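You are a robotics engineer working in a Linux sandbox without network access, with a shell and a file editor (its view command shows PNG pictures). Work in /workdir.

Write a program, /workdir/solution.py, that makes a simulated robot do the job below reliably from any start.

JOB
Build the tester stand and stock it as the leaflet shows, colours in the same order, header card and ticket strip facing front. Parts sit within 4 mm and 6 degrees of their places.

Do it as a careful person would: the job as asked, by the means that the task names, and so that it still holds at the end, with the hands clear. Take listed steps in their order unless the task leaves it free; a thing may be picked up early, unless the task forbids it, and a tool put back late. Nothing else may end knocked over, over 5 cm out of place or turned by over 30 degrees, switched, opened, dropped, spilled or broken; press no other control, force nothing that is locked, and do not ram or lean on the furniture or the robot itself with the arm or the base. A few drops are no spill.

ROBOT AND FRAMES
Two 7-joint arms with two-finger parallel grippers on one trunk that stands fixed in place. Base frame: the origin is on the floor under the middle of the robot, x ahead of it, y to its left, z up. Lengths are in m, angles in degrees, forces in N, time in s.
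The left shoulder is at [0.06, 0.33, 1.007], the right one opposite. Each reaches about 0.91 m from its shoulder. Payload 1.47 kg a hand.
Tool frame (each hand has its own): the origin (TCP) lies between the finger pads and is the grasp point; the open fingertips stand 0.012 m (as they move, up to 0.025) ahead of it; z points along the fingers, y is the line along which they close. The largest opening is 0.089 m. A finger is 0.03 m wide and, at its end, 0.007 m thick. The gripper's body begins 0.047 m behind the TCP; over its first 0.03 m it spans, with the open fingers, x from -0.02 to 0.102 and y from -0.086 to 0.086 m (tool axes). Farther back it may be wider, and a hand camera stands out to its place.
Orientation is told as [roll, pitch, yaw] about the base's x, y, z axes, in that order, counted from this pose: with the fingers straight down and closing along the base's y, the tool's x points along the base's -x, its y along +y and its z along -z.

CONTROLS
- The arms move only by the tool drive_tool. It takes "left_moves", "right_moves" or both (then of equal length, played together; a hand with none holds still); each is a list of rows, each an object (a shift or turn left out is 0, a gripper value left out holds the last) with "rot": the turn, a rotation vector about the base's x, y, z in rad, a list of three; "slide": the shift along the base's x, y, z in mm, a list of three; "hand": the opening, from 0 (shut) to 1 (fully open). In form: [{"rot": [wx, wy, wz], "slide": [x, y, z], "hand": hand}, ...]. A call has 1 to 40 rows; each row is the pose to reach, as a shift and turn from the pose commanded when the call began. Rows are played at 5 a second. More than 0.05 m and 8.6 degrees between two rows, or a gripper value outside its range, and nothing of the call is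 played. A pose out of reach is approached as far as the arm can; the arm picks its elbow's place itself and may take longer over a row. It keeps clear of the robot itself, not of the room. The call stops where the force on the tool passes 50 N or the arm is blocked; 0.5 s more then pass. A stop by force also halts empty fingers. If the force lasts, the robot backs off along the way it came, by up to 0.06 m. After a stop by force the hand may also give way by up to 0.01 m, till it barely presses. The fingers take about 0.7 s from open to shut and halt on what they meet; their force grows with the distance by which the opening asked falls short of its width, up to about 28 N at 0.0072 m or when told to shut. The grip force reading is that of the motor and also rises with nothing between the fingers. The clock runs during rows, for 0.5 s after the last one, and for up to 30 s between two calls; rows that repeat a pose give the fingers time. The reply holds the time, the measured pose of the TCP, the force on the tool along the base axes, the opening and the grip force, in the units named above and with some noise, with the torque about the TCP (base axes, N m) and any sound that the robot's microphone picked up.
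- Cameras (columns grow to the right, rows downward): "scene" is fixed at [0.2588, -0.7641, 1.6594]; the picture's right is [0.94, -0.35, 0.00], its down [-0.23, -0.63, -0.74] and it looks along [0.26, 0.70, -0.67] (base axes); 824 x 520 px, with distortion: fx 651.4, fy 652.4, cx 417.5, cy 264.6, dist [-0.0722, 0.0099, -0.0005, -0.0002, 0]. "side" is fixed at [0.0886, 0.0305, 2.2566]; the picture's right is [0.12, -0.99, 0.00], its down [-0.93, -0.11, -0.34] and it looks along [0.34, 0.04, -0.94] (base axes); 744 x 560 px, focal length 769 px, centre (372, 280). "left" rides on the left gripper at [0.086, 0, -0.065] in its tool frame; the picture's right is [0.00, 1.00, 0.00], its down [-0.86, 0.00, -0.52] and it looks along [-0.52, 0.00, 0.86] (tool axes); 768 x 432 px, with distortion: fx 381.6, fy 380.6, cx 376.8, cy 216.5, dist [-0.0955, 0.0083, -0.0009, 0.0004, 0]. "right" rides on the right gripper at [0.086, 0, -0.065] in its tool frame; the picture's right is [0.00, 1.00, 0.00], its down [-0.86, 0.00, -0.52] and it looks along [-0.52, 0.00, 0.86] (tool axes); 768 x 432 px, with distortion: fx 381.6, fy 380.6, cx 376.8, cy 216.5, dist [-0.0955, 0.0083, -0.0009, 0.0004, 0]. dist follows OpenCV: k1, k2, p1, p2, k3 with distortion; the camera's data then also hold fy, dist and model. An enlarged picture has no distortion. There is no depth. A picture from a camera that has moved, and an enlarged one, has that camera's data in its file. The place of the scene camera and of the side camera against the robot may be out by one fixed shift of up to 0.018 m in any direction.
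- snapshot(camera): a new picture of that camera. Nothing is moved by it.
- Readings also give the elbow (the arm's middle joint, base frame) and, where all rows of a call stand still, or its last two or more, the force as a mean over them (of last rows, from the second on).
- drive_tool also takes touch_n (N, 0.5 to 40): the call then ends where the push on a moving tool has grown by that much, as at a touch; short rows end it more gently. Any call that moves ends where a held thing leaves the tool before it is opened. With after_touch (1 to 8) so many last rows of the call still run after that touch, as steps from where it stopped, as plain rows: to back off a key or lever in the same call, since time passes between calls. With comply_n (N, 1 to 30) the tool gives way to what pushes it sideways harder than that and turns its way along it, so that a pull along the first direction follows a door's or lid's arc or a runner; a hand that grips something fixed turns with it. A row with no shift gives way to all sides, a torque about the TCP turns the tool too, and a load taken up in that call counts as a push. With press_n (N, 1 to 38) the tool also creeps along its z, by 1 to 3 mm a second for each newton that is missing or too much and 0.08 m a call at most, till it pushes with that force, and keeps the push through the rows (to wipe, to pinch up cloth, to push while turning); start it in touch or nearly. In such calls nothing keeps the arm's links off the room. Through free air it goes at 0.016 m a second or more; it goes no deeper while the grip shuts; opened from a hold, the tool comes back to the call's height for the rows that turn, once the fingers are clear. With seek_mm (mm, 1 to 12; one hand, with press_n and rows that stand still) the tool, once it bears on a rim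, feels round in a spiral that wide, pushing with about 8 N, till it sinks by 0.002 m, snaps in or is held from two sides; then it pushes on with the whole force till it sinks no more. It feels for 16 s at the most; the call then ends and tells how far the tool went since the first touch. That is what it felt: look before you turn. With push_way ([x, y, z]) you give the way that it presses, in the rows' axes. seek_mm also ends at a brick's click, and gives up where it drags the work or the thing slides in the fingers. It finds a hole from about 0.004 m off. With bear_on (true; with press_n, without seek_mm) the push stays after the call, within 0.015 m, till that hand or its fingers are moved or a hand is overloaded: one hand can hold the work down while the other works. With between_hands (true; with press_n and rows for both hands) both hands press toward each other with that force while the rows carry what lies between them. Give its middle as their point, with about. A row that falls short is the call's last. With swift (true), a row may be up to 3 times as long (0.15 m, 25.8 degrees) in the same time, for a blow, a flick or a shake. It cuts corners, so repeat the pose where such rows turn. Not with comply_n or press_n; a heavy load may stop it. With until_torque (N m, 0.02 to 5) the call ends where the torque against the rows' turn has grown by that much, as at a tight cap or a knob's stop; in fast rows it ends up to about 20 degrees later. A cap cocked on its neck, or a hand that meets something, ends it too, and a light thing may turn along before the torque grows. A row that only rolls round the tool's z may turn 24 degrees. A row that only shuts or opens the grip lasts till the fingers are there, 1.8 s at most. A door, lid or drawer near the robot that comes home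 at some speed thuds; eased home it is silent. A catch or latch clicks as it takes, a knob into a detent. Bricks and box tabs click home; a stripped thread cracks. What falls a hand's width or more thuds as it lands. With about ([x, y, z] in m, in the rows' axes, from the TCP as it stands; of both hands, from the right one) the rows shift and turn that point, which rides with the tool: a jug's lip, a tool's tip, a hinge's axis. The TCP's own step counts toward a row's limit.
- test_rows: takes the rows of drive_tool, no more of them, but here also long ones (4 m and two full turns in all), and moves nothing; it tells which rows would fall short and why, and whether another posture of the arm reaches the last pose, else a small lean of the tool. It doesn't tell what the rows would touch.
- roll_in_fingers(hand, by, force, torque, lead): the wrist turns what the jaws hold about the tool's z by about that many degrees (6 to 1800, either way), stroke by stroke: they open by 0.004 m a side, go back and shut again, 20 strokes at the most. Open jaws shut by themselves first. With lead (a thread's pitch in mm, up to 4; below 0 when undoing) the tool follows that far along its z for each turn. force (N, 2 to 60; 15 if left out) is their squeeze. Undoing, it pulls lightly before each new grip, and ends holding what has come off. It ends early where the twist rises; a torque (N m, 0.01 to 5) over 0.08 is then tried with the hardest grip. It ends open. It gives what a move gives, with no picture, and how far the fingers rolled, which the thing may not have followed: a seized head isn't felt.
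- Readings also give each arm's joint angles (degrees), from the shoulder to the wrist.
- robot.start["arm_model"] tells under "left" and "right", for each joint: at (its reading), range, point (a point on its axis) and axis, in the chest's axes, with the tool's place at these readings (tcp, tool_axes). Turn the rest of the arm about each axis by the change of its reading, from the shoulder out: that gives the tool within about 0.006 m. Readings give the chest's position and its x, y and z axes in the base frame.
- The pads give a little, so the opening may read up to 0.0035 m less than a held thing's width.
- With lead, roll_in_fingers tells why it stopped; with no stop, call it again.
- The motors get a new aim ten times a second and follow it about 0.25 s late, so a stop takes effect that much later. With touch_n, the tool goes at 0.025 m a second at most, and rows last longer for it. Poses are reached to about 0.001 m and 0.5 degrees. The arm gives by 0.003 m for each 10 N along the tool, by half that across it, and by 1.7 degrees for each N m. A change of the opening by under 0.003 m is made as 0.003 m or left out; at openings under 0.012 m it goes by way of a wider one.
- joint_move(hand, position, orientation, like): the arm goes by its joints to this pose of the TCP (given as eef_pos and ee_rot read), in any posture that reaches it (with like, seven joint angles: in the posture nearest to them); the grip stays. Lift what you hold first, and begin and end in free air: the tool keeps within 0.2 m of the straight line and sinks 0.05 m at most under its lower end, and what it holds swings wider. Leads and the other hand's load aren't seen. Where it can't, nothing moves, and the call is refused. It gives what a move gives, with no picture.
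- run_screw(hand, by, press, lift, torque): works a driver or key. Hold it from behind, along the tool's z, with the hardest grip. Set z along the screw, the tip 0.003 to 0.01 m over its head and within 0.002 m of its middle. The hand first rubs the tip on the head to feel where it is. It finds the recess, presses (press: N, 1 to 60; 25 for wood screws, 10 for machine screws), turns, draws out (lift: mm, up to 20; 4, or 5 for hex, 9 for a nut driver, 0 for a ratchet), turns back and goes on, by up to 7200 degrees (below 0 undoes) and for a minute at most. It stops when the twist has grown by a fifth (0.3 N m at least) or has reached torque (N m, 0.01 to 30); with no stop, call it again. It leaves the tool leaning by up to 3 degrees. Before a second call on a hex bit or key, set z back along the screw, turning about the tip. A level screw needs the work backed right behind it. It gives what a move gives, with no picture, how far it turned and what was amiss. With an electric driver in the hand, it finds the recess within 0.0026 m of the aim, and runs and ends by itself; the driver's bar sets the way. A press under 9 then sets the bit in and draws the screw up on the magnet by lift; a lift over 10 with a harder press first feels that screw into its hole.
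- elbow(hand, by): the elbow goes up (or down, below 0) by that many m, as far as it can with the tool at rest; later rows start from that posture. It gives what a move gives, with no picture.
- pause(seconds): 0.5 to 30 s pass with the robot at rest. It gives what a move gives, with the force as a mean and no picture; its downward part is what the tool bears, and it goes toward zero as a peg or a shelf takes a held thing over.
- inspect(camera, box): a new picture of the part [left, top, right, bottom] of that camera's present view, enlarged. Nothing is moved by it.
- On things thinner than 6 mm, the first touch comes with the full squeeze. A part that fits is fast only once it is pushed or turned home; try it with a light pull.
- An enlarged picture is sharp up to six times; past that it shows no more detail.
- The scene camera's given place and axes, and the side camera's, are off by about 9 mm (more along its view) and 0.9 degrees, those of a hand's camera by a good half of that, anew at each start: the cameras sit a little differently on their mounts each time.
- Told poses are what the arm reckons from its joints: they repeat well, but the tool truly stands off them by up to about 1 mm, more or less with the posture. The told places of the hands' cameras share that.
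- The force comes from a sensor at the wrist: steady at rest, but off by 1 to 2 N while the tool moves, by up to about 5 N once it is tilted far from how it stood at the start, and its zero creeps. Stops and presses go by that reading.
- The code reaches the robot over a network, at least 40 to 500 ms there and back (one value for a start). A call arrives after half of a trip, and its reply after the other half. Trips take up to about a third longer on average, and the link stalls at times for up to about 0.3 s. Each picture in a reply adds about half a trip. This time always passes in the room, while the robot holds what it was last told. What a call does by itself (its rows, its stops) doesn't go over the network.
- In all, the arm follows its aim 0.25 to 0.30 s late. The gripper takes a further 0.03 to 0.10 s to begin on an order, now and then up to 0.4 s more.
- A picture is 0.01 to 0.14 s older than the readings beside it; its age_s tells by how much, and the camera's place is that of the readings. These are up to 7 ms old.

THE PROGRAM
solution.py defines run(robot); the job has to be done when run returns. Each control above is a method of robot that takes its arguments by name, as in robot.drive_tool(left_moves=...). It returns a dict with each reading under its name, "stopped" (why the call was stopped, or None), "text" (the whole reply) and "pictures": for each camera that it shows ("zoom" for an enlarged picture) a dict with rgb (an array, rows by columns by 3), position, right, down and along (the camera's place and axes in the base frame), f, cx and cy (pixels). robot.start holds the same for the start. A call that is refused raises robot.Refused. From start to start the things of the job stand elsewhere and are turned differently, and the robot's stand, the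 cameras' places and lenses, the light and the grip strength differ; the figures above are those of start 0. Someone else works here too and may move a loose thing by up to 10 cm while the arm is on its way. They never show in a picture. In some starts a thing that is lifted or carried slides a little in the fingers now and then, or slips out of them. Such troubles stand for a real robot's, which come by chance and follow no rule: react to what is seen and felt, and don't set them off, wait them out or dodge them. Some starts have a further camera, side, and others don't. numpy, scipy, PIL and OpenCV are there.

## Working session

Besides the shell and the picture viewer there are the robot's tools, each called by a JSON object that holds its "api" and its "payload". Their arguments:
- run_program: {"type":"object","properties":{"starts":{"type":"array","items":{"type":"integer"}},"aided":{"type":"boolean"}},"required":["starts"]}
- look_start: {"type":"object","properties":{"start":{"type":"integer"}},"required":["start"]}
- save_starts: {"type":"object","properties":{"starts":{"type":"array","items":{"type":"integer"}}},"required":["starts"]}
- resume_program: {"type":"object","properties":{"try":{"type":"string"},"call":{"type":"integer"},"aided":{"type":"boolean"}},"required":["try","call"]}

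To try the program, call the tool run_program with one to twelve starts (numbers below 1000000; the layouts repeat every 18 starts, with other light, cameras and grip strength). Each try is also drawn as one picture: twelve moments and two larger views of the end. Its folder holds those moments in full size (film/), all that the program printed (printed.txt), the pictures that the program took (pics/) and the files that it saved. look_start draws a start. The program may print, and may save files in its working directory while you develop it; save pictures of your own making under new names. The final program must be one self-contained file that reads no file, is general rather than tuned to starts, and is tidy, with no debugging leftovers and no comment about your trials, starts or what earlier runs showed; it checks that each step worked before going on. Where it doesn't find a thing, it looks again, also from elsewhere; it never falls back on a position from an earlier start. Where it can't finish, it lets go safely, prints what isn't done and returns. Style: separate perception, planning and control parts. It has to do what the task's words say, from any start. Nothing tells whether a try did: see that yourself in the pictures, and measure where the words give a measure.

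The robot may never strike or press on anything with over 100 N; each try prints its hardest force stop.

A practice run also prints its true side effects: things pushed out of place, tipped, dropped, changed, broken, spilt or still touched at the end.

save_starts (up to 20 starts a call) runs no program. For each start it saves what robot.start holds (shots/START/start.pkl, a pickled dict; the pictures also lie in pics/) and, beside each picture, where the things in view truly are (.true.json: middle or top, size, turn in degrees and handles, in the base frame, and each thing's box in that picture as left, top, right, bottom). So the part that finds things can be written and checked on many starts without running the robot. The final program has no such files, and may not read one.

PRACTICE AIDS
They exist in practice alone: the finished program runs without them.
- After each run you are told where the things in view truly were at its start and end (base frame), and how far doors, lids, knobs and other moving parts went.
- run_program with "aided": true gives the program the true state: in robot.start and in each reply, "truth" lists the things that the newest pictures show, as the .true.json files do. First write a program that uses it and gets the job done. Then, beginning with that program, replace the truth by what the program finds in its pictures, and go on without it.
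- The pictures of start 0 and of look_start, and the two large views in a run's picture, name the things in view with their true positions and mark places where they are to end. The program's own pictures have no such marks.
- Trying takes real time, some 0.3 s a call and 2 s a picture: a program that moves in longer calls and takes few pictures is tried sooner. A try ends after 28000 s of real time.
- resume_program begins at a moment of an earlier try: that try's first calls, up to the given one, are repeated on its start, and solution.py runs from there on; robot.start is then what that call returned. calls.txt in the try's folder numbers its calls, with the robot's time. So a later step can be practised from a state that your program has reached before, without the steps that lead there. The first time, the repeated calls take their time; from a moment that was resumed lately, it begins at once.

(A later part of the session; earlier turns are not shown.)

```bash
cd /workdir && ls -la . src && cat build.sh && cat src/00_head.py src/10_geometry.py src/20_shapes.py
```

```text
.:
total 3036
drwxr-xr-x  9 agent agent    4096 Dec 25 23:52 .
drwxr-xr-x 22 root  root     4096 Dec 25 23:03 ..
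drwxr-xr-x  2 agent agent    4096 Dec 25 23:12 __pycache__
-rwxr-xr-x  1 agent agent     314 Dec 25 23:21 build.sh
-rw-r--r--  1 agent agent 2947906 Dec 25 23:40 cols.pkl
-rw-r--r--  1 agent agent    2258 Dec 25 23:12 dev.py
-rw-r--r--  1 agent agent    1477 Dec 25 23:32 devhook.py
-rw-r--r--  1 agent agent     938 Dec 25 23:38 exp.py
-rw-r--r--  1 agent agent    3667 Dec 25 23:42 lib.py
-rw-r--r--  1 agent agent    2587 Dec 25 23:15 meas.py
-rw-r--r--  1 agent agent     797 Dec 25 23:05 montage.py
-rw-r--r--  1 agent agent     278 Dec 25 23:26 mount13L.pkl
-rw-r--r--  1 agent agent     278 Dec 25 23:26 mount13R.pkl
-rw-r--r--  1 agent agent     825 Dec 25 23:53 o1.txt
-rw-r--r--  1 agent agent     825 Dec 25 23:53 o2.txt
drwxr-xr-x  2 agent agent    4096 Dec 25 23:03 pics
-rw-r--r--  1 agent agent    1250 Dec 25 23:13 rect.py
drwxr-xr-x 24 agent agent    4096 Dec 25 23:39 runs
drwxr-xr-x 20 agent agent    4096 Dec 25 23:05 shots
-rw-r--r--  1 agent agent   27999 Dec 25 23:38 solution.py
drwxr-xr-x  2 agent agent    4096 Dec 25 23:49 src
drwxr-xr-x  3 agent agent    4096 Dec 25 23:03 start0
-rw-r--r--  1 agent agent    1620 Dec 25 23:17 t1.py
-rw-r--r--  1 agent agent     776 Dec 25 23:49 t10.py
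-rw-r--r--  1 agent agent     505 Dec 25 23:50 t11.py
-rw-r--r--  1 agent agent    1045 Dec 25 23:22 t2.py
-rw-r--r--  1 agent agent    1123 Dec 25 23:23 t3.py
-rw-r--r--  1 agent agent    1856 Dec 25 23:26 t4.py
-rw-r--r--  1 agent agent    1271 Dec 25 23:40 t5.py
-rw-r--r--  1 agent agent     865 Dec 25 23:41 t6.py
-rw-r--r--  1 agent agent     592 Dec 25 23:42 t7.py
-rw-r--r--  1 agent agent    1897 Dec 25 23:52 t8.py
-rw-r--r--  1 agent agent    1041 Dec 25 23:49 t9.py
drwxr-xr-x  2 agent agent    4096 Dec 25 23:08 view

src:
total 72
drwxr-xr-x 2 agent agent  4096 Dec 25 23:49 .
drwxr-xr-x 9 agent agent  4096 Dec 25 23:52 ..
-rw-r--r-- 1 agent agent   187 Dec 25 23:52 00_head.py
-rw-r--r-- 1 agent agent  2121 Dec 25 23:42 10_geometry.py
-rw-r--r-- 1 agent agent  9029 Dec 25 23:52 20_shapes.py
-rw-r--r-- 1 agent agent  4003 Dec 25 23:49 25_parts.py
-rw-r--r-- 1 agent agent 13129 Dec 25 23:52 30_vision.py
-rw-r--r-- 1 agent agent  6839 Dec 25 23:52 35_search.py
-rw-r--r-- 1 agent agent  1478 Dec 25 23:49 37_leaflet.py
-rw-r--r-- 1 agent agent  3239 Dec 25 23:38 40_planning.py
-rw-r--r-- 1 agent agent  4236 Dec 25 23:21 50_control.py
#!/bin/bash
# build.sh            -> final solution.py ; build.sh exp.py -> development build with that file appended
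cd /workdir
if [ -z "$1" ]; then cat src/*.py > solution.py; else cat src/*.py devhook.py "$@" > solution.py; fi
python3 -c "import ast;ast.parse(open('solution.py').read())" && wc -l solution.py
import itertools
from functools import cached_property, lru_cache

import cv2
import numpy as np
from scipy.ndimage import gaussian_filter1d
from scipy.spatial.transform import Rotation

# ======================================================================================
# Geometry (all lengths in mm, poses as 4 x 4 matrices)
# ======================================================================================

X, Y, Z = np.eye(3)


def unit(v):
    v = np.asarray(v, float)
    return v / np.maximum(np.linalg.norm(v, axis=-1, keepdims=True), 1e-12)


def frame(rotation=np.eye(3), origin=(0, 0, 0)):
    pose = np.eye(4)
    pose[:3, :3], pose[:3, 3] = rotation, origin
    return pose


def shift(x=0.0, y=0.0, z=0.0):
    return frame(origin=(x, y, z))


def turn(axis, degrees):
    return frame(Rotation.from_rotvec(np.radians(degrees) * unit(axis)).as_matrix())


def flat(x, y, z, yaw):
    """An upright pose at this place."""
    return shift(x, y, z) @ turn(Z, yaw)


def inverse(pose):
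    back = pose[:3, :3].T
    return frame(back, -back @ pose[:3, 3])


def carry(pose, points):
    return np.asarray(points, float) @ pose[:3, :3].T + pose[:3, 3]


def twisted(pose, slide, rotvec, centre):
    """The pose after a turn about a point and a shift, both given in base axes."""
    rotation = Rotation.from_rotvec(rotvec).as_matrix()
    return frame(rotation, centre - rotation @ centre + slide) @ pose


def rotvec_between(start, goal):
    return Rotation.from_matrix(goal[:3, :3] @ start[:3, :3].T).as_rotvec()


def angle_between(start, goal):
    return np.degrees(np.linalg.norm(rotvec_between(start, goal)))


def distance(a, b):
    return np.linalg.norm(a[:3, 3] - b[:3, 3])


def yaw_of(pose):
    return np.degrees(np.arctan2(pose[1, 0], pose[0, 0]))


def tilt_of(pose):
    return np.degrees(np.arccos(np.clip(pose[2, 2], -1, 1)))


def wrap(degrees, period=360.0):
    return (degrees + period / 2) % period - period / 2


def ring(count):
    angles = np.linspace(0, 2 * np.pi, count, endpoint=False)
    return np.stack([np.cos(angles), np.sin(angles), 0 * angles], 1)


def spots(low, high, pitch):
    """The middles of equal stretches, about a pitch long, from low to high."""
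    return np.linspace(low, high, 2 * max(1, round((high - low) / pitch)) + 1)[1::2]


# ======================================================================================
# Shapes: what the parts and the gripper look like
# ======================================================================================

# A cue is a mix of log R, G, B that is higher on a part than beside it.
CUES = {
    "white": (0.33, 0.34, 0.33), "teal": (-1.0, 0.4, 0.45), "wood": (1.0, -0.3, -0.7), "gold": (0.5, 0.4, -0.9),
    "red": (1.0, -0.6, -0.4), "yellow": (0.5, 0.4, -0.9), "green": (-0.5, 1.0, -0.5), "blue": (-0.9, 0.0, 0.9),
    "purple": (0.3, -1.0, 0.7),
}


def rows_of(*fields):
    return np.stack(np.broadcast_arrays(*fields), 1).astype(float)


class Shape:
    """Convex solids (for hiding and clearance), the edges by which a camera measures them, and for
    finding them: skin (points and their areas as normals, by colour) and halo (points just outside)."""

    SPACING = 2.0

    def __init__(self, colour=None):
        self.colour = colour
        self.solids, self.corner_sets, self.barrels, self.skin = [], [], [], {}
        self.edges = np.zeros((0, 6, 3))
        self.halo = np.zeros((0, 3, 3))

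    @cached_property
    def corners(self):
        return np.vstack(self.corner_sets)

    @cached_property
    def middle(self):
        return (self.corners.min(0) + self.corners.max(0)) / 2

    @cached_property
    def radius(self):
        return np.linalg.norm(self.corners - self.middle, axis=1).max()

    @cached_property
    def wires(self):
        """Points along the edges of the solids, for measuring clearances."""
        points = []
        for corners in self.corner_sets:
            box = [(k, k | bit) for k in range(8) for bit in (1, 2, 4) if not k & bit]
            for a, b in box if len(corners) == 8 else [(k, k + 12) for k in range(12)]:
                points.append(np.linspace(corners[a], corners[b], 2 + int(np.linalg.norm(corners[b] - corners[a]) / 6)))
        return np.vstack(points)

    def box(self, low, high, pose=np.eye(4)):
        normals = np.vstack([np.eye(3), -np.eye(3)]) @ pose[:3, :3].T
        self.solids.append((normals, np.r_[high, np.negative(low)] + normals @ pose[:3, 3]))
        self.corner_sets.append(carry(pose, list(itertools.product(*zip(low, high)))))

    def cylinder(self, radius, low, high, colour):
        around = ring(12)
        self.solids.append((np.vstack([around, Z, -Z]), np.r_[[radius] * 12, high, -low]))
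        self.corner_sets.append(np.vstack([around * radius + low * Z, around * radius + high * Z]))
        if colour == self.colour:
            self.barrels.append((radius, low, high))
        around, lean = ring(8), 0.42 * np.cross(Z, ring(8))
        heights = spots(low, high, 16)
        for z in heights:
            self.paint(colour, radius * around + z * Z, around * 0.79 * radius * (high - low) / len(heights))
            self.halo = np.concatenate([self.halo, rows_of((radius + 4) * around + z * Z, around + lean, around - lean)])

    def paint(self, colour, points, area):
        patch = rows_of(np.reshape(points, (-1, 3)), area)
        self.skin[colour] = np.concatenate([self.skin.get(colour, np.zeros((0, 2, 3))), patch])

    def painted_box(self, low, high, pitch):
        self.box(low, high)
        lines = [spots(a, b, pitch) for a, b in zip(low, high)]
        for axis, (level, sign) in itertools.product(range(3), ((low, -1), (high, 1))):
            points = list(itertools.product(*lines[:axis], [level[axis]], *lines[axis + 1:]))
            area = np.delete(np.subtract(high, low), axis).prod() / len(points)
            self.paint(self.colour, points, sign * area * np.eye(3)[axis])

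    def _add(self, points, tangent, face, wall, cue, rim):
        """An edge lies between a face and a wall. A rim (the wall's height) counts whenever its
        face is seen; other edges count only where they are part of the outline."""
        edges = rows_of(points, tangent, face, wall, CUES[cue], np.full(3, rim))
        self.edges = np.concatenate([self.edges, edges])
        if cue == self.colour:
            point, _, face, wall = edges[len(edges) % 12 // 2::12, :4].transpose(1, 0, 2)
            halo = rows_of(point + 2 * wall, face, -face) if rim else rows_of(point + 3.5 * (face + wall), face, wall)
            self.halo = np.concatenate([self.halo, halo])

    def line(self, a, b, face, wall, cue, rim=0.0):
        a, b = np.array(a, float), np.array(b, float)
        length = np.linalg.norm(b - a)
        inset = min(1.5, length / 3)
        steps = np.linspace(inset, length - inset, max(2, int(length / self.SPACING)))[:, None]
        self._add(a + steps * unit(b - a), unit(b - a), face, wall, cue, rim)

    def loop(self, points, face, cue, rim=0.0):
        """The edges round a face, which lies to the left of them when seen from outside."""
        for a, b in zip(points, np.roll(points, -1, 0)):
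            self.line(a, b, face, unit(np.cross(np.subtract(b, a), face)), cue, rim)

    def opening(self, xs, ys, z, depth):
        self.loop([(xs[0], ys[0], z), (xs[0], ys[1], z), (xs[1], ys[1], z), (xs[1], ys[0], z)], Z, "white", depth)

    def circle(self, centre, radius, face, cue, depth=0.0):
        """The end of a cylinder or, with a depth, the rim of a hole."""
        out = ring(int(2 * np.pi * radius / 1.5))
        self._add(centre + radius * out, np.cross(Z, out), face, -out if depth else out, cue, depth)

    def band(self, radius, z, away):
        """The line round a cylinder where the shape's colour ends; it is absent toward away."""
        out = ring(int(2 * np.pi * radius / 1.5))
        edges = rows_of(radius * out + z * Z, np.cross(Z, out), out, away, CUES[self.colour], np.full(3, 1e-3))
        self.edges = np.concatenate([self.edges, edges])

    def prism(self, outline, through):
        """All outline edges of a polygon that is drawn out along a vector."""
        outline, through = np.array(outline, float), np.array(through, float)
        self.loop(outline + through, unit(through), self.colour)
        self.loop(outline[::-1], -unit(through), self.colour)
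        walls = unit(np.cross(np.roll(outline, -1, 0) - outline, through))
        for corner, before, after in zip(outline, np.roll(walls, 1, 0), walls):
            if np.cross(before, after) @ through > 0:
                self.line(corner, corner + through, before, after, self.colour)

    def edges_seen_from(self, eye):
        """The edges, with the outlines of the round parts as they appear from this point."""
        found = [self.edges]
        away = np.hypot(eye[0], eye[1])
        for (radius, low, high), sign in itertools.product(self.barrels, (-1, 1)):
            if away > radius + 4:
                heights = np.arange(low + 1.5, high - 1, self.SPACING)[:, None]
                angle = np.arctan2(eye[1], eye[0]) + sign * np.arccos(radius / away)
                out = np.array([np.cos(angle), np.sin(angle), 0])
                lean = 0.3 * np.cross(Z, out)
                found.append(rows_of(radius * out + heights * Z, Z, out + lean, out - lean, CUES[self.colour], np.zeros(3)))
        return np.concatenate(found)

    def gap_to(self, points):
        """How far these points are outside the shape (a low estimate; below 0 inside)."""
        return np.min([(points @ normals.T - limits).max(-1) for normals, limits in self.solids], 0)

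    def hides(self, eye, points, margin):
        hidden = np.zeros(len(points), bool)
        for normals, limits in self.solids:
            room = limits + margin - normals @ eye
            if room.min() > 0:
                continue
            rate = (points - eye) @ normals.T
            at = room / np.where(np.abs(rate) < 1e-9, 1e-9, rate)
            enter = np.where(rate < 0, at, 0).max(1)
            leave = np.where(rate >= 0, at, 1).min(1)
            hidden |= enter < np.minimum(leave, 1)
        return hidden


class Body:
    """A shape at a pose."""

    def __init__(self, name, shape, pose):
        self.name, self.shape, self.pose = name, shape, pose

    def at(self, pose):
        return Body(self.name, self.shape, pose)

    def corners(self):
        return carry(self.pose, self.shape.corners)

    def middle(self):
        return carry(self.pose, self.shape.middle)

    def gap_to(self, others, enough=15.0):
        """The least distance to any of the others (below 0 if they overlap), as far as it is under enough."""
        gap, middle = enough, self.middle()
        for other in others:
            if np.linalg.norm(other.middle() - middle) < self.shape.radius + other.shape.radius + gap:
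                for solid, wired in ((self, other), (other, self)):
                    points = carry(inverse(solid.pose) @ wired.pose, wired.shape.wires)
                    corners = solid.shape.corners
                    points = points[((points > corners.min(0) - enough) & (points < corners.max(0) + enough)).all(1)]
                    if len(points):
                        gap = min(gap, solid.shape.gap_to(points).min())
        return gap
```

```bash
cd /workdir && cat src/25_parts.py src/30_vision.py
```

```text
# Part frames: x along the stand (to the right as seen from its front), y to the back, z up from the foot.
COLOURS = ("red", "yellow", "green", "blue", "purple")
HOLES = np.arange(-2, 3) * 36.0
SIDE_X = 102.0
SIDE_OUTLINE = [(-56, 0), (56, 0), (56, 112), (51.4, 112), (51.4, 92), (46.8, 92), (46.8, 112), (40, 112), (40, 72),
                (24, 72), (24, 84), (8, 84), (8, 72), (-8, 72), (-8, 38), (-24, 38), (-24, 50), (-40, 50), (-40, 38),
                (-56, 38)]


def block_shape(length, depth, height, colour, pitch):
    shape, x, y = Shape(colour), length / 2, depth / 2
    shape.painted_box((-x, -y, 0), (x, y, height), pitch)
    shape.prism([(-x, -y, 0), (x, -y, 0), (x, y, 0), (-x, y, 0)], height * Z)
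    return shape


def plinth_shape():
    shape = block_shape(240, 140, 18, "teal", 40)
    for x in (-SIDE_X, SIDE_X):
        shape.opening((x - 3.6, x + 3.6), (-50.6, 62.6), 18, 12)
    shape.opening((-60.8, 60.8), (-62.7, -57.3), 18, 12)
    shape.opening((-90.8, 90.8), (4.2, 39.8), 18, 6)
    return shape


def side_shape():
    shape = Shape("wood")
    shape.prism([(-3, y, z) for y, z in SIDE_OUTLINE], 6 * X)
    for (front, back), (low, high) in (((-56, -8), (0, 38)), ((-40, -24), (38, 50)), ((-8, 56), (0, 72)),
                                       ((8, 24), (72, 84)), ((40, 56), (72, 112))):
        shape.painted_box((-3, front, low), (3, back, high), 20)
    return shape


def shelf_shape(hole):
    shape = Shape("white")
    shape.box((-116, -21, 0), (116, 21, 6))
    shape.prism([(-116, -21, 0), (116, -21, 0), (116, 21, 0), (-116, 21, 0)], 6 * Z)
    for z, face in ((6, Z), (0, -Z)):
        rails = [(x, y, z) for x in spots(-116, 116, 22) for y in (-17, 17)]
        webs = [(x + sign * (hole / 2 + 2), 0, z) for x in HOLES for sign in (-1, 1)]
        shape.paint("white", rails + webs, 250 * face)
        for x in HOLES:
            shape.circle((x, 0, z), hole / 2, face, "white", 6)
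    for x in (-SIDE_X, SIDE_X):
        shape.opening((x - 4.05, x + 4.05), (-8.85, 8.85), 6, 6)
    return shape


def header_shape():
    shape = Shape("teal")
    notches = [(x + dx, z) for x in (-SIDE_X, SIDE_X) for dx, z in ((-3.5, 0), (-3.5, 12), (3.5, 12), (3.5, 0))]
    shape.prism([(x, 2, z) for x, z in [(-116, 0)] + notches + [(116, 0), (116, 80), (-116, 80)]], -4 * Y)
    shape.painted_box((-116, -2, 0), (116, 2, 80), 26)
    return shape


def round_shape(colour, lower, upper):
    """Two cylinders on one another, each given as (radius, low, high, colour)."""
    shape = Shape(colour)
    for (radius, low, high, paint), face in ((lower, -Z), (upper, Z)):
        shape.cylinder(radius, low, high, paint)
        end = (high if face[2] > 0 else low) * Z
        shape.paint(paint, end + 0.6 * radius * ring(6), 0.52 * radius ** 2 * face)
    radius, low, high, paint = upper
    shape.circle(high * Z, radius - 0.3, Z, paint)
    shape.band(radius, low, -Z if paint == colour else Z)
    return shape


def bottle_shape(colour):
    return round_shape(colour, (12.9, 0, 63, colour), (10, 67, 86, "white"))


def balm_shape(colour):
    return round_shape(colour, (10, 0, 8.5, "white"), (9.75, 8.5, 68, colour))


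def gripper_shape(opening):
    shape = Shape()
    tip = fingertip_reach(opening)
    half = opening / 2
    for sign in (-1, 1):
        side = turn(Z, 90 - 90 * sign)
        shape.box((-15.5, half, tip - 8), (15.5, half + 7, tip), side)
        shape.box((-15.5, half, tip - 41), (15.5, half + 13, tip - 8), side)
        shape.box((-14, min(half + 2, 30), -50), (14, half + 19, tip - 41), side)
        shape.box((-8, half + 10, -90), (8, np.interp(opening, (0, 22, 44, 89), (53, 64, 73, 87)), tip - 54), side)
    shape.box((-26, -54, -160), (26, 54, -47))
    shape.box((-58, -30, -120), (-26, 30, -78))
    shape.box((26, -15, -115), (75, 15, -80))
    shape.box((72, -22, -105), (112, 22, -56))
    return shape


def fingertip_reach(opening):
    return np.interp(opening, (0, 22, 44, 66, 89), (24.5, 25, 23.3, 19.3, 12))


# ======================================================================================
# Perception: pictures, edges and the fitting of poses
# ======================================================================================

# In the plane of log(R/G) and log(B/G): hue and its width in degrees, faintest and clear chroma.
HUES = {
    "teal": (178, 22, 0.05, 0.16), "wood": (-60, 8, 0.2, 0.34), "gold": (-79, 7, 0.35, 0.55),
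    "red": (-7, 14, 0.2, 0.45), "yellow": (-82, 7, 0.45, 0.8), "green": (-131, 14, 0.2, 0.45),
    "blue": (132, 16, 0.18, 0.38), "purple": (62, 16, 0.18, 0.38),
}


class View:
    """A picture with its lens and the pose of its camera (axes: right, down, along)."""

    def __init__(self, picture, correction=np.eye(4), white=None):
        axes = np.stack([picture["right"], picture["down"], picture["along"]], 1)
        self.told = frame(Rotation.from_matrix(axes).as_matrix(), 1000 * np.asarray(picture["position"]))
        self.pose = self.told @ correction
        self.rgb = np.asarray(picture["rgb"])[..., :3].astype(np.float32)
        self.size = np.array(self.rgb.shape[1::-1])
        self.focal = np.array([picture["f"], picture.get("fy") or picture["f"]])
        self.centre = np.array([picture["cx"], picture["cy"]]) - 0.5
        self.dist = np.zeros(5) if picture.get("dist") is None else np.asarray(picture["dist"], float)
        self.white = white_of(self.rgb) if white is None else white
        self.blockers = []
        self._masks = {}

    @property
    def eye(self):
        return self.pose[:3, 3]

    def project(self, points):
        """Pixels of base-frame points; far outside the picture for those out of the lens's field."""
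        local = (np.asarray(points, float) - self.eye) @ self.pose[:3, :3]
        depth = np.maximum(local[..., 2], 1e-3)
        x, y = local[..., 0] / depth, local[..., 1] / depth
        k1, k2, p1, p2, k3 = self.dist
        r2 = np.minimum(x * x + y * y, 2.6)
        gain = 1 + r2 * (k1 + r2 * (k2 + r2 * k3))
        bent = np.stack([x * gain + 2 * p1 * x * y + p2 * (r2 + 2 * x * x),
                         y * gain + 2 * p2 * x * y + p1 * (r2 + 2 * y * y)], -1)
        return np.clip(bent * self.focal + self.centre, -9000, 9000)

    def rays(self, pixels):
        lens = np.array([[self.focal[0], 0, self.centre[0]], [0, self.focal[1], self.centre[1]], [0, 0, 1]])
        ideal = cv2.undistortPoints(np.asarray(pixels, float).reshape(-1, 1, 2), lens, self.dist)[:, 0]
        return np.c_[ideal, np.ones(len(ideal))] @ self.pose[:3, :3].T

    def on_level(self, pixels, z):
        """Where the sight lines of these pixels meet the level z."""
        rays = self.rays(pixels)
        return self.eye + rays * ((z - self.eye[2]) / np.minimum(rays[:, 2:], -1e-3))

    def scale_at(self, points):
        """Pixels per mm at these points."""
        return self.focal[0] / np.linalg.norm(points - self.eye, axis=-1)

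    def within(self, pixels, border=0):
        return ((pixels >= border) & (pixels <= self.size - 1 - border)).all(-1)

    def unhidden(self, points, bodies, margin=1.5):
        seen = np.ones(len(points), bool)
        sights = unit(points - self.eye)
        for body in bodies:
            offset = body.middle() - self.eye
            near = seen & (offset @ offset - np.maximum(sights @ offset, 0) ** 2 < (body.shape.radius + 3) ** 2)
            if near.any():
                back = inverse(body.pose)
                seen[near] = ~body.shape.hides(carry(back, self.eye), carry(back, points[near]), margin)
        return seen

    def mask(self, colour):
        """How surely each pixel shows this colour (0 to 1)."""
        if not self._masks:
            level = np.log(cv2.GaussianBlur(self.rgb, (0, 0), 0.7) / self.white.astype(np.float32) + 0.02)
            red, blue = level[..., 0] - level[..., 1], level[..., 2] - level[..., 1]
            self._tones = np.degrees(np.arctan2(blue, red)), np.hypot(red, blue), np.exp(level.mean(2))
        if colour not in self._masks:
            hue, chroma, light = self._tones
            if colour == "white":
                found = ramp(chroma, 0.10, 0.05) * ramp(light, 0.5, 0.8)
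            else:
                middle, width, faint, clear = HUES[colour]
                found = ramp(np.abs(wrap(hue - middle)), 1.5 * width, width) * ramp(chroma, faint, clear)
                found *= ramp(light, 0.06, 0.11)
            self._masks[colour] = found.astype(np.float32)
        return self._masks[colour]

    def clear_of(self, bodies):
        """1 at the pixels that show neither a hand nor one of these bodies."""
        step = 4
        pixels = np.stack(np.meshgrid(*(np.arange(0, n, step) + (step - 1) / 2 for n in self.size)), -1)
        far = self.eye + 2000 * self.rays(pixels)
        clear = self.unhidden(far, self.blockers, 2.0).reshape(pixels.shape[:2]).astype(np.float32)
        clear = np.ascontiguousarray(np.kron(clear, np.ones((step, step), np.float32))[:self.size[1], :self.size[0]])
        for body in bodies:
            self.strike_out(clear, body)
        return clear

    def strike_out(self, image, body):
        for corners in body.shape.corner_sets:
            points = carry(body.pose, corners)
            if ((points - self.eye) @ self.pose[:3, 2]).min() > 15:
                cv2.fillConvexPoly(image, cv2.convexHull(np.int32(np.round(self.project(points)))), 0)


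def white_of(rgb):
    """The colour of white things in a picture that shows some."""
    pixels = rgb[::3, ::3].reshape(-1, 3)
    light = pixels.sum(1)
    return np.median(pixels[light >= np.percentile(light, 99.3)], 0)


def ramp(values, none, full):
    return np.clip((values - none) / (full - none), 0, 1)


def sample(image, pixels):
    """Bilinear values of an image at an array of pixels (rows x columns x 2)."""
    parts = [cv2.remap(image, part.astype(np.float32), None, cv2.INTER_LINEAR, borderMode=cv2.BORDER_REPLICATE)
             for part in np.array_split(pixels, len(pixels) // 30000 + 1)]
    return np.concatenate(parts)


def visible_edges(view, body, others):
    """The body's edge points that this view shows: (points, outward normals in the picture, cues)."""
    eye = carry(inverse(body.pose), view.eye)
    point, tangent, face, wall, cue, rim = body.shape.edges_seen_from(eye).transpose(1, 0, 2)
    sight = unit(eye - point)
    facing, walling = (sight * face).sum(1), (sight * wall).sum(1)
    is_rim = rim[:, 0] > 0
    keep = np.where(is_rim, facing > 0.1, facing * walling < 0)
    rotation = body.pose[:3, :3]
    world = carry(body.pose, point)
    pixels = view.project(world)
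    along = unit(view.project(world + 0.1 * tangent @ rotation.T) - pixels)
    normal = along[:, ::-1] * (1, -1)
    outward = np.where(is_rim[:, None], wall, face + wall)
    normal *= np.sign(((view.project(world + 0.1 * outward @ rotation.T) - pixels) * normal).sum(1))[:, None]
    wall_width = ((view.project(world - rim * face @ rotation.T) - pixels) * normal).sum(1)
    keep &= ~(is_rim & (walling > 0) & (wall_width > 0.6) & (wall_width < 2.5))
    keep &= view.within(pixels, 4) & (np.abs((sight * tangent).sum(1)) < 0.97)
    keep[keep] = view.unhidden(world[keep], [body], -0.7)
    keep[keep] = view.unhidden(world[keep], [other for other in others + view.blockers if other.name != body.name])
    return world[keep], normal[keep], cue[keep]


def find_edges(view, points, normals, cues, reach):
    """How many pixels along its normal each edge point is seen from where it is expected
    (NaN where no edge with the right cue lies within reach, given in mm)."""
    scale = view.scale_at(points)[:, None]
    stride = np.maximum(1, scale / 2.5)
    reach = np.maximum(2, reach * scale / stride)
    steps = np.arange(-np.ceil(reach.max()) - 4, np.ceil(reach.max()) + 4.1, 0.5)
    normals = (normals * stride)[:, None]
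    lines = view.project(points)[:, None] + steps[None, :, None] * normals
    across = normals[..., ::-1] * (1, -1)
    profiles = sum(sample(view.rgb, lines + side * across) for side in (-1, 0, 1)) / 3
    level = np.einsum("nsc,nc->ns", np.log(profiles + 8), cues)
    drop = -gaussian_filter1d(level, 2.2, axis=1, order=1) * 5.5
    peak = (drop >= np.roll(drop, 1, 1)) & (drop > np.roll(drop, -1, 1)) & (drop > 0.09) & (np.abs(steps) <= reach)
    merit = np.where(peak, np.sqrt(np.abs(drop)) / (1 + (steps / reach) ** 2), 0)
    best, rows = merit.argmax(1), np.arange(len(points))
    best = np.clip(best, 6, len(steps) - 7)

    # The cue picks the edge; its exact place is the steepest change of the plain colours.
    change = unit(profiles[rows, best + 3] - profiles[rows, best - 3])
    slope = gaussian_filter1d(np.einsum("nsc,nc->ns", profiles, change), 1.6, axis=1, order=1)
    near = best[:, None] + np.arange(-3, 4)
    top = near[rows, slope[rows[:, None], near].argmax(1)]
    before, here, after = (slope[rows, top + k] for k in (-1, 0, 1))
    fraction = np.clip(0.5 * (before - after) / np.minimum(before - 2 * here + after, -1e-6), -1, 1)
    return np.where(merit.max(1) > 0, (steps[top] + 0.5 * fraction) * stride[:, 0], np.nan)


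class Freedom:
    """Bodies or views that a fit may move together, and by about how much (mm and degrees,
    along and about the axes of the anchor; without one, of each thing's own pose)."""

    def __init__(self, things, slide=(0, 0, 0), rotate=(0, 0, 0), anchor=None):
        self.things, self.anchor = list(things), anchor
        self.spread = np.r_[np.broadcast_to(slide, 3), np.radians(np.broadcast_to(rotate, 3))]
        self.moved = np.zeros(6)

    def axes_of(self, thing):
        return thing.pose if self.anchor is None else self.anchor

    def columns(self, thing, points, gradient):
        axes = self.axes_of(thing)
        lever = np.cross(points - axes[:3, 3], gradient)
        return np.c_[gradient @ axes[:3, :3], lever @ axes[:3, :3]] * self.spread

    def move(self, step):
        self.moved += step
        step = step * self.spread
        for thing in self.things:
            axes = self.axes_of(thing)
            thing.pose = twisted(thing.pose, axes[:3, :3] @ step[:3], axes[:3, :3] @ step[3:], axes[:3, 3])


class Match:
    """Edge points of a body, and the lines in a view on which they were seen."""

    def __init__(self, view, body, others, reach):
        self.view, self.body = view, body
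        points, self.normals, cues = visible_edges(view, body, others)
        self.local, self.scale = carry(inverse(body.pose), points), view.scale_at(points)
        self.seen = self.place_of(points) + (find_edges(view, points, self.normals, cues, reach) if len(points) else 0)
        self.noise = np.hypot(0.5, 0.15 * self.scale)

    def place_of(self, points):
        return (self.view.project(points) * self.normals).sum(1)

    def errors(self):
        return np.nan_to_num(self.seen - self.place_of(carry(self.body.pose, self.local)), nan=1e3)

    def equations(self, freedoms, tolerance):
        """Weighted rows and errors for one step of a fit; errors beyond the tolerance (mm) count little."""
        points, errors = carry(self.body.pose, self.local), self.errors()
        gradient = np.stack([self.place_of(points + 0.01 * axis) for axis in (X, Y, Z)], 1)
        gradient = 100 * (gradient - self.place_of(points)[:, None])
        rows = np.zeros((len(points), len(freedoms), 6))
        for k, freedom in enumerate(freedoms):
            for thing, sign in ((self.body, 1), (self.view, -1)):
                if thing in freedom.things:
                    rows[:, k] += freedom.columns(thing, points, sign * gradient)
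        weight = 0.4 / self.noise / (1 + (errors / np.maximum(tolerance * self.scale, 1.2 * self.noise)) ** 2)
        return rows.reshape(len(points), 6 * len(freedoms)) * weight[:, None], errors * weight


def fit(views, bodies, freedoms, others=(), reaches=(5, 3, 1.5, 1)):
    """Move the free things till the bodies' edges lie on those in the pictures, searching within each
    of the reaches (mm) in turn. Returns for each body's name the share of its visible edge points that match."""
    everything = list(bodies) + [other for other in others if other.name not in {body.name for body in bodies}]
    for reach in reaches:
        matches = [Match(view, body, everything, reach) for view, body in itertools.product(views, bodies)]
        matches = [match for match in matches if len(match.local)]
        for tolerance in np.array([0.6, 0.3, 0.2]) * reach:
            matrix, pull = np.eye(6 * len(freedoms)), -np.concatenate([freedom.moved for freedom in freedoms])
            for match in matches:
                rows, errors = match.equations(freedoms, tolerance)
                matrix, pull = matrix + rows.T @ rows, pull + rows.T @ errors
            for freedom, step in zip(freedoms, np.linalg.solve(matrix, pull).reshape(-1, 6)):
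                freedom.move(step)
    hits = {body.name: [np.zeros(12)] for body in bodies}
    for match in matches:
        hits[match.body.name].append(np.abs(match.errors()) < 2 * match.noise)
    return {name: np.concatenate(found).mean() for name, found in hits.items()}
```

```bash
cd /workdir && cat src/35_search.py src/37_leaflet.py src/40_planning.py src/50_control.py
```

```text
# ======================================================================================
# Perception: finding parts by their colours
# ======================================================================================

class Search:
    """Looks for shapes in some views, leaving out what is known already."""

    def __init__(self, views, known=()):
        self.views, self.known = list(views), list(known)
        self.clear = {view: view.clear_of(known) for view in self.views}
        self.random = np.random.default_rng(1)

    def explain(self, body):
        self.known.append(body)
        for view in self.views:
            view.strike_out(self.clear[view], body)

    def _lookup(self, view, colour, poses, points):
        """At each of the points under each of the poses: whether it is in plain view, and has the colour."""
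        pixels = view.project(points @ poses[:, :3, :3].transpose(0, 2, 1) + poses[:, None, :3, 3])
        spot = np.clip(np.rint(pixels).astype(int), 0, view.size - 1)
        column, row = spot[..., 0], spot[..., 1]
        return self.clear[view][row, column] * view.within(pixels), view.mask(colour)[row, column]

    def likeness(self, shape, poses, views=None):
        """How well the shape's colours fill its outline, and end there, at each of these poses (up to 1)."""
        total, coverage = 0.0, 0.0
        for view in views or self.views:
            eye = np.einsum("nji,nj->ni", poses[:, :3, :3], view.eye - poses[:, :3, 3])
            sight = unit(eye - shape.middle)
            hits, seen, area = 0.0, 1e-6, 1e-6
            for colour, skin in shape.skin.items():
                facing = np.maximum(sight @ skin[:, 1].T, 0)
                clear, found = self._lookup(view, colour, poses, skin[:, 0])
                hits, seen, area = hits + (facing * clear * found).sum(1), seen + (facing * clear).sum(1), area + facing.sum(1)
            clear, found = self._lookup(view, shape.colour, poses, shape.halo[:, 0])
            outline = clear * ((sight @ shape.halo[:, 1].T) * (sight @ shape.halo[:, 2].T) < 0)
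            spill = (outline * found).sum(1) / (outline.sum(1) + 1)
            total, coverage = total + (hits / seen - 0.8 * spill) * seen / area, coverage + seen / area
        return total / (coverage + 0.25)

    def _guesses(self, view, shape, stances, levels, count):
        """Poses that put some point of the shape on some pixel of its colour."""
        rows, columns = np.nonzero(view.mask(shape.colour) * self.clear[view] > 0.6)
        if len(rows) < 12:
            return np.zeros((0, 4, 4))
        pick = self.random.integers(len(rows), size=count)
        poses = np.array(stances)[self.random.integers(len(stances), size=count)]
        poses = yawed(self.random.uniform(0, 360, count)) @ poses
        poses[:, 2, 3] += self.random.uniform(*levels, count)
        skin = shape.skin[shape.colour][:, 0]
        points = np.einsum("nij,nj->ni", poses[:, :3, :3], skin[self.random.integers(len(skin), size=count)]) + poses[:, :3, 3]
        poses[:, :3, 3] += view.on_level(np.c_[columns[pick], rows[pick]], points[:, 2:]) - points
        return poses

    def _vary(self, shape, poses, spread, levels):
        """Random neighbours of these poses; a third of them are far along the shape's length."""
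        count, sizes = len(poses), np.ptp(shape.corners, axis=0)
        steps = self.random.normal(0, spread, (count, 4)) * (4 + sizes.max() / 30, 4 + sizes.max() / 30, 2, 10)
        jumps = self.random.normal(0, sizes.max() / 6, (count, 1)) * poses[:, :2, sizes.argmax()]
        steps[::3] *= 0.2
        steps[::3, :2] += jumps[::3]
        rest = poses[:, 2, 3] + (poses[:, 2, :3] @ shape.corners.T).min(1)
        steps[:, 2] = np.clip(rest + steps[:, 2], *levels) - rest
        middles = poses[:, :3, :3] @ shape.middle + poses[:, :3, 3]
        varied = yawed(steps[:, 3]) @ poses
        varied[:, :3, 3] = middles + steps[:, :3] - varied[:, :3, :3] @ shape.middle
        return varied

    def _leaders(self, shape, poses, count, apart):
        """The likeliest few poses that lie some way apart."""
        poses = poses[np.argsort(-self.likeness(shape, poses))]
        long_axis = poses[:, :3, np.ptp(shape.corners, axis=0).argmax()]
        middles = poses[:, :3, :3] @ shape.middle + poses[:, :3, 3]
        chosen = [0]
        for k in range(1, len(poses)):
            differs = np.linalg.norm(middles[chosen] - middles[k], axis=1) + 30 * np.linalg.norm(long_axis[chosen] - long_axis[k], axis=1)
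            if len(chosen) < count and differs.min() > apart:
                chosen.append(k)
        return poses[chosen]

    def candidates(self, shape, stances, levels, area, tries=2000):
        """A few likely poses. Stances are ways of resting on z = 0, levels the lowest and highest
        surface that the shape may rest on, and area the least and greatest x, y of its middle."""
        leaders = []
        for view in self.views:
            poses = self._guesses(view, shape, stances, levels, tries)
            middles = poses[:, :2, :3] @ shape.middle + poses[:, :2, 3]
            poses = poses[((middles > area[0]) & (middles < area[1])).all(1)]
            leaders.append(poses[np.argsort(-self.likeness(shape, poses, [view]))[:50]])
        poses = np.concatenate(leaders)
        if not len(poses):
            return []
        for spread, keep, brood in ((1.0, 50, 9), (0.7, 30, 12), (0.5, 16, 21), (0.3, 10, 30), (0.2, 6, 30), (0.1, 4, 30)):
            poses = self._leaders(shape, poses, keep, 14)
            poses = np.concatenate([poses, self._vary(shape, np.repeat(poses, brood, 0), spread, levels)])
        return list(self._leaders(shape, poses, 3, 14))

    def find(self, part, stances, levels, area):
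        """The part at the pose that best fits colours and edges, and how well (None if nowhere)."""
        best, best_merit = None, 0.0
        for pose in self.candidates(part.shape, stances, levels, area):
            middle = carry(pose, part.shape.middle)
            for angle in (0, np.pi)[:1 if part.shape.barrels else 2]:
                body = part.at(twisted(pose, 0, angle * Z, middle))
                if self.likeness(part.shape, body.pose[None])[0] + 0.5 > best_merit:
                    freedom = Freedom([body], (4, 4, 3), (0.5, 0.5, 4), anchor=shift(*middle))
                    share = fit(self.views, [body], [freedom], self.known, reaches=(7, 4, 2))[body.name]
                    merit = self.likeness(part.shape, body.pose[None])[0] + 0.5 * share
                    if merit > best_merit:
                        best, best_merit = body, merit
        return best, best_merit


def yawed(angles):
    poses = np.tile(np.eye(4), (len(angles), 1, 1))
    poses[:, :3, :3] = Rotation.from_rotvec(np.radians(angles)[:, None] * Z).as_matrix()
    return poses


def colour_dots(view, known):
    """The small round patches of stock colours in a view: (colour, pixel, diameter)."""
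    clear, dots = view.clear_of(known), []
    for colour in COLOURS:
        _, _, stats, middles = cv2.connectedComponentsWithStats(np.uint8(view.mask(colour) * clear > 0.4))
        for (_, _, width, height, area), middle in zip(stats[1:], middles[1:]):
            if area > 10 and area > 0.6 * width * height and 0.5 < width / height < 2:
                dots.append((colour, middle, 2 * np.sqrt(area / np.pi)))
    return dots


def read_leaflet(view, known):
    """The leaflet's plan shows the balms as five evenly spaced dots. Returns their colours from left
    to right and their pixels, or None if this view does not show them."""
    dots = colour_dots(view, known)
    for first, last in itertools.combinations(dots, 2):
        spacing = np.linalg.norm(last[1] - first[1]) / 4
        expected = np.linspace(first[1], last[1], 5)
        row = [min(dots, key=lambda dot: np.linalg.norm(dot[1] - place)) for place in expected]
        pixels = np.array([dot[1] for dot in row])
        if (len({dot[0] for dot in row}) == 5 and np.abs(pixels - expected).max() < 0.25 * spacing
                and all(0.33 < dot[2] / spacing < 0.75 for dot in row)):
            rays = unit(view.rays(pixels))
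            step = 1 if np.cross(rays[0], rays[-1])[2] < 0 else -1
            return [dot[0] for dot in row[::step]], pixels[::step]
    return None


# ======================================================================================
# Planning: reach, paths and grasps
# ======================================================================================

FINGERS_DOWN = np.diag([-1.0, 1.0, -1.0])
FULL_OPENING = 88.8
CAMERA_PLACE = np.array([86.0, 0.0, -65.0])
SIGHT_ANGLE = 25.0
EASY_STRETCH = 620.0


def tool_pose(place, yaw, pitch=0.0, roll=0.0):
    """Fingers down, turned by yaw; pitch swings the fingertips away from the camera's side."""
    return flat(*place, yaw) @ turn(Y, -pitch) @ turn(X, roll) @ frame(FINGERS_DOWN)


def swing_and_yaw(pose):
    """The tool's orientation as a yaw followed by a tilt (a rotation vector)."""
    up = -pose[:3, 2]
    swing = unit(np.cross(Z, up)) * np.arccos(np.clip(up[2], -1, 1))
    return swing, yaw_of(Rotation.from_rotvec(-swing).as_matrix() @ pose[:3, :3] @ FINGERS_DOWN)


def bearing(shoulder, place):
    return np.degrees(np.arctan2(place[1] - shoulder[1], place[0] - shoulder[0]))


def winding(shoulder, pose):
    """About the angle of the arm's last joint at this pose."""
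    return wrap(swing_and_yaw(pose)[1] - bearing(shoulder, pose[:3, 3] - 247 * pose[:3, 2]) - 180)


def stretch(shoulder, pose):
    """Distance from the shoulder to the wrist's centre at this pose; the arm is straight at 649."""
    to_flange = pose[:3, 3] - 247 * pose[:3, 2] - shoulder
    along = to_flange @ pose[:3, 2]
    return np.hypot(along, np.linalg.norm(to_flange - along * pose[:3, 2]) - 76)


def path(shoulder, start, goal, wound, step):
    """Poses a row apart from start to goal, turning the way that keeps the wrist off its stop.
    Also returns how far the wrist is then wound."""
    (swing, yaw), (goal_swing, goal_yaw) = swing_and_yaw(start), swing_and_yaw(goal)
    goal_wound = winding(shoulder, goal)
    if abs(wound + wrap(goal_wound - wound)) < 190:
        goal_wound = wound + wrap(goal_wound - wound)
    sweep = bearing(shoulder, goal[:3, 3]) - bearing(shoulder, start[:3, 3]) + goal_wound - wound
    sweep += wrap(goal_yaw - yaw - sweep)
    turning = abs(sweep) + np.degrees(np.linalg.norm(goal_swing - swing))
    count = int(max(1, np.ceil(distance(start, goal) / step), np.ceil(turning / 8.0)))
    poses = []
    for share in np.arange(1, count + 1) / count:
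        tilt = Rotation.from_rotvec(swing + share * (goal_swing - swing)).as_matrix()
        rotation = tilt @ turn(Z, yaw + share * sweep)[:3, :3] @ FINGERS_DOWN
        poses.append(frame(rotation, start[:3, 3] + share * (goal[:3, 3] - start[:3, 3])))
    return poses, goal_wound


def vantage(shoulder, target, yaw, lean, away):
    """A tool pose whose camera looks at the target from this far, leaning so much from the
    vertical; swung round the target toward the shoulder as far as the arm's reach needs."""
    pose = tool_pose((0, 0, 0), yaw, lean - SIGHT_ANGLE) @ shift(*-CAMERA_PLACE)
    pose = shift(*target) @ pose @ turn(Y, -SIGHT_ANGLE) @ shift(z=-away) @ turn(Y, SIGHT_ANGLE)
    axis = unit(np.cross(Z, shoulder - target))
    for _ in range(30):
        if stretch(shoulder, pose) < EASY_STRETCH:
            break
        pose = twisted(pose, 0, np.radians(1.5) * axis, np.asarray(target, float))
    return pose


# ======================================================================================
# Control: the arms, the grippers and their cameras
# ======================================================================================

class Trouble(Exception):
    """A step did not work."""


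class Arm:
    """One arm: its readings, the pose last commanded (aim) and its camera."""

    def __init__(self, rig, side):
        self.rig, self.side = rig, side
        self.shoulder = np.array([60.0, 330.0 if side == "left" else -330.0, 1007.0])
        self.aim = self.pose
        self.mount = np.eye(4)
        self.synced = 1

    def reading(self, name):
        return self.rig.readings[f"{self.side}_{name}"]

    @property
    def pose(self):
        rotation = Rotation.from_euler("xyz", self.reading("ee_rot"), degrees=True).as_matrix()
        return frame(rotation @ FINGERS_DOWN, 1000 * np.array(self.reading("eef_pos")))

    @property
    def opening(self):
        return 1000 * self.reading("width")

    @property
    def force(self):
        return np.array(self.reading("wrist_force"), float)

    def body(self):
        return Body(self.side + " hand", gripper_shape(self.opening), self.pose)

    def winding(self):
        """How far the wrist is wound, with the sign that its last joint shows near the stop."""
        wound = winding(self.shoulder, self.aim)
        joint = self.reading("joint angles")[6] * (1 if self.side == "left" else -1)
        return joint + wrap(wound - joint)

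    def row(self, pose, opening=None):
        row = {"slide": (pose[:3, 3] - self.aim[:3, 3]).tolist(), "rot": rotvec_between(self.aim, pose).tolist()}
        if opening is not None:
            row["hand"] = float(np.clip(opening / FULL_OPENING, 0, 1))
        return row

    def play(self, poses, opening=None, **options):
        """Run through these poses, one a row. Returns why it stopped early, or None."""
        poses = list(poses)
        while poses:
            count = 1
            while count < min(len(poses), 40) and angle_between(self.aim, poses[count]) < 170:
                count += 1
            batch, poses = poses[:count], poses[count:]
            reply = self.rig.call("drive_tool", **{self.side + "_moves": [self.row(p, opening) for p in batch]}, **options)
            if reply["stopped"] or distance(self.pose, batch[-1]) > 4 or angle_between(self.pose, batch[-1]) > 3:
                self.aim, self.synced = self.pose, 1
                return reply["stopped"] or "fell short"
            self.aim = batch[-1]
        return None

    def move(self, *goals, opening=None, step=40.0, settle=1):
        """Go through free air, in straight lines, to each of the goals."""
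        poses, start, wound = [], self.aim, self.winding()
        for goal in goals:
            leg, wound = path(self.shoulder, start, goal, wound, step)
            poses, start = poses + leg, goal
        stopped = self.play(poses + [start] * settle, opening)
        if stopped:
            raise Trouble(f"the {self.side} arm was stopped: {stopped}")

    def grip(self, opening):
        self.rig.call("drive_tool", **{self.side + "_moves": [self.row(self.aim, opening)]})

    def look(self, box=None):
        """A picture of the hand's camera, or an enlarged part of its view."""
        if box is None:
            picture = self.rig.call("snapshot", camera=self.side)["pictures"][self.side]
        else:
            picture = self.rig.call("inspect", camera=self.side, box=[int(edge) for edge in box])["pictures"]["zoom"]
        view = View(picture, self.mount)
        view.blockers = [arm.body() for arm in self.rig.arms]
        return view


class Rig:
    """The robot with its latest readings."""

    def __init__(self, robot):
        self.robot, self.readings = robot, robot.start
        self.arms = self.left, self.right = Arm(self, "left"), Arm(self, "right")

    def call(self, control, **arguments):
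        try:
            reply = getattr(self.robot, control)(**arguments)
        except self.robot.Refused as refusal:
            raise Trouble(f"{control} was refused: {refusal}") from refusal
        if "left_eef_pos" in reply:
            self.readings = reply
        return reply
```

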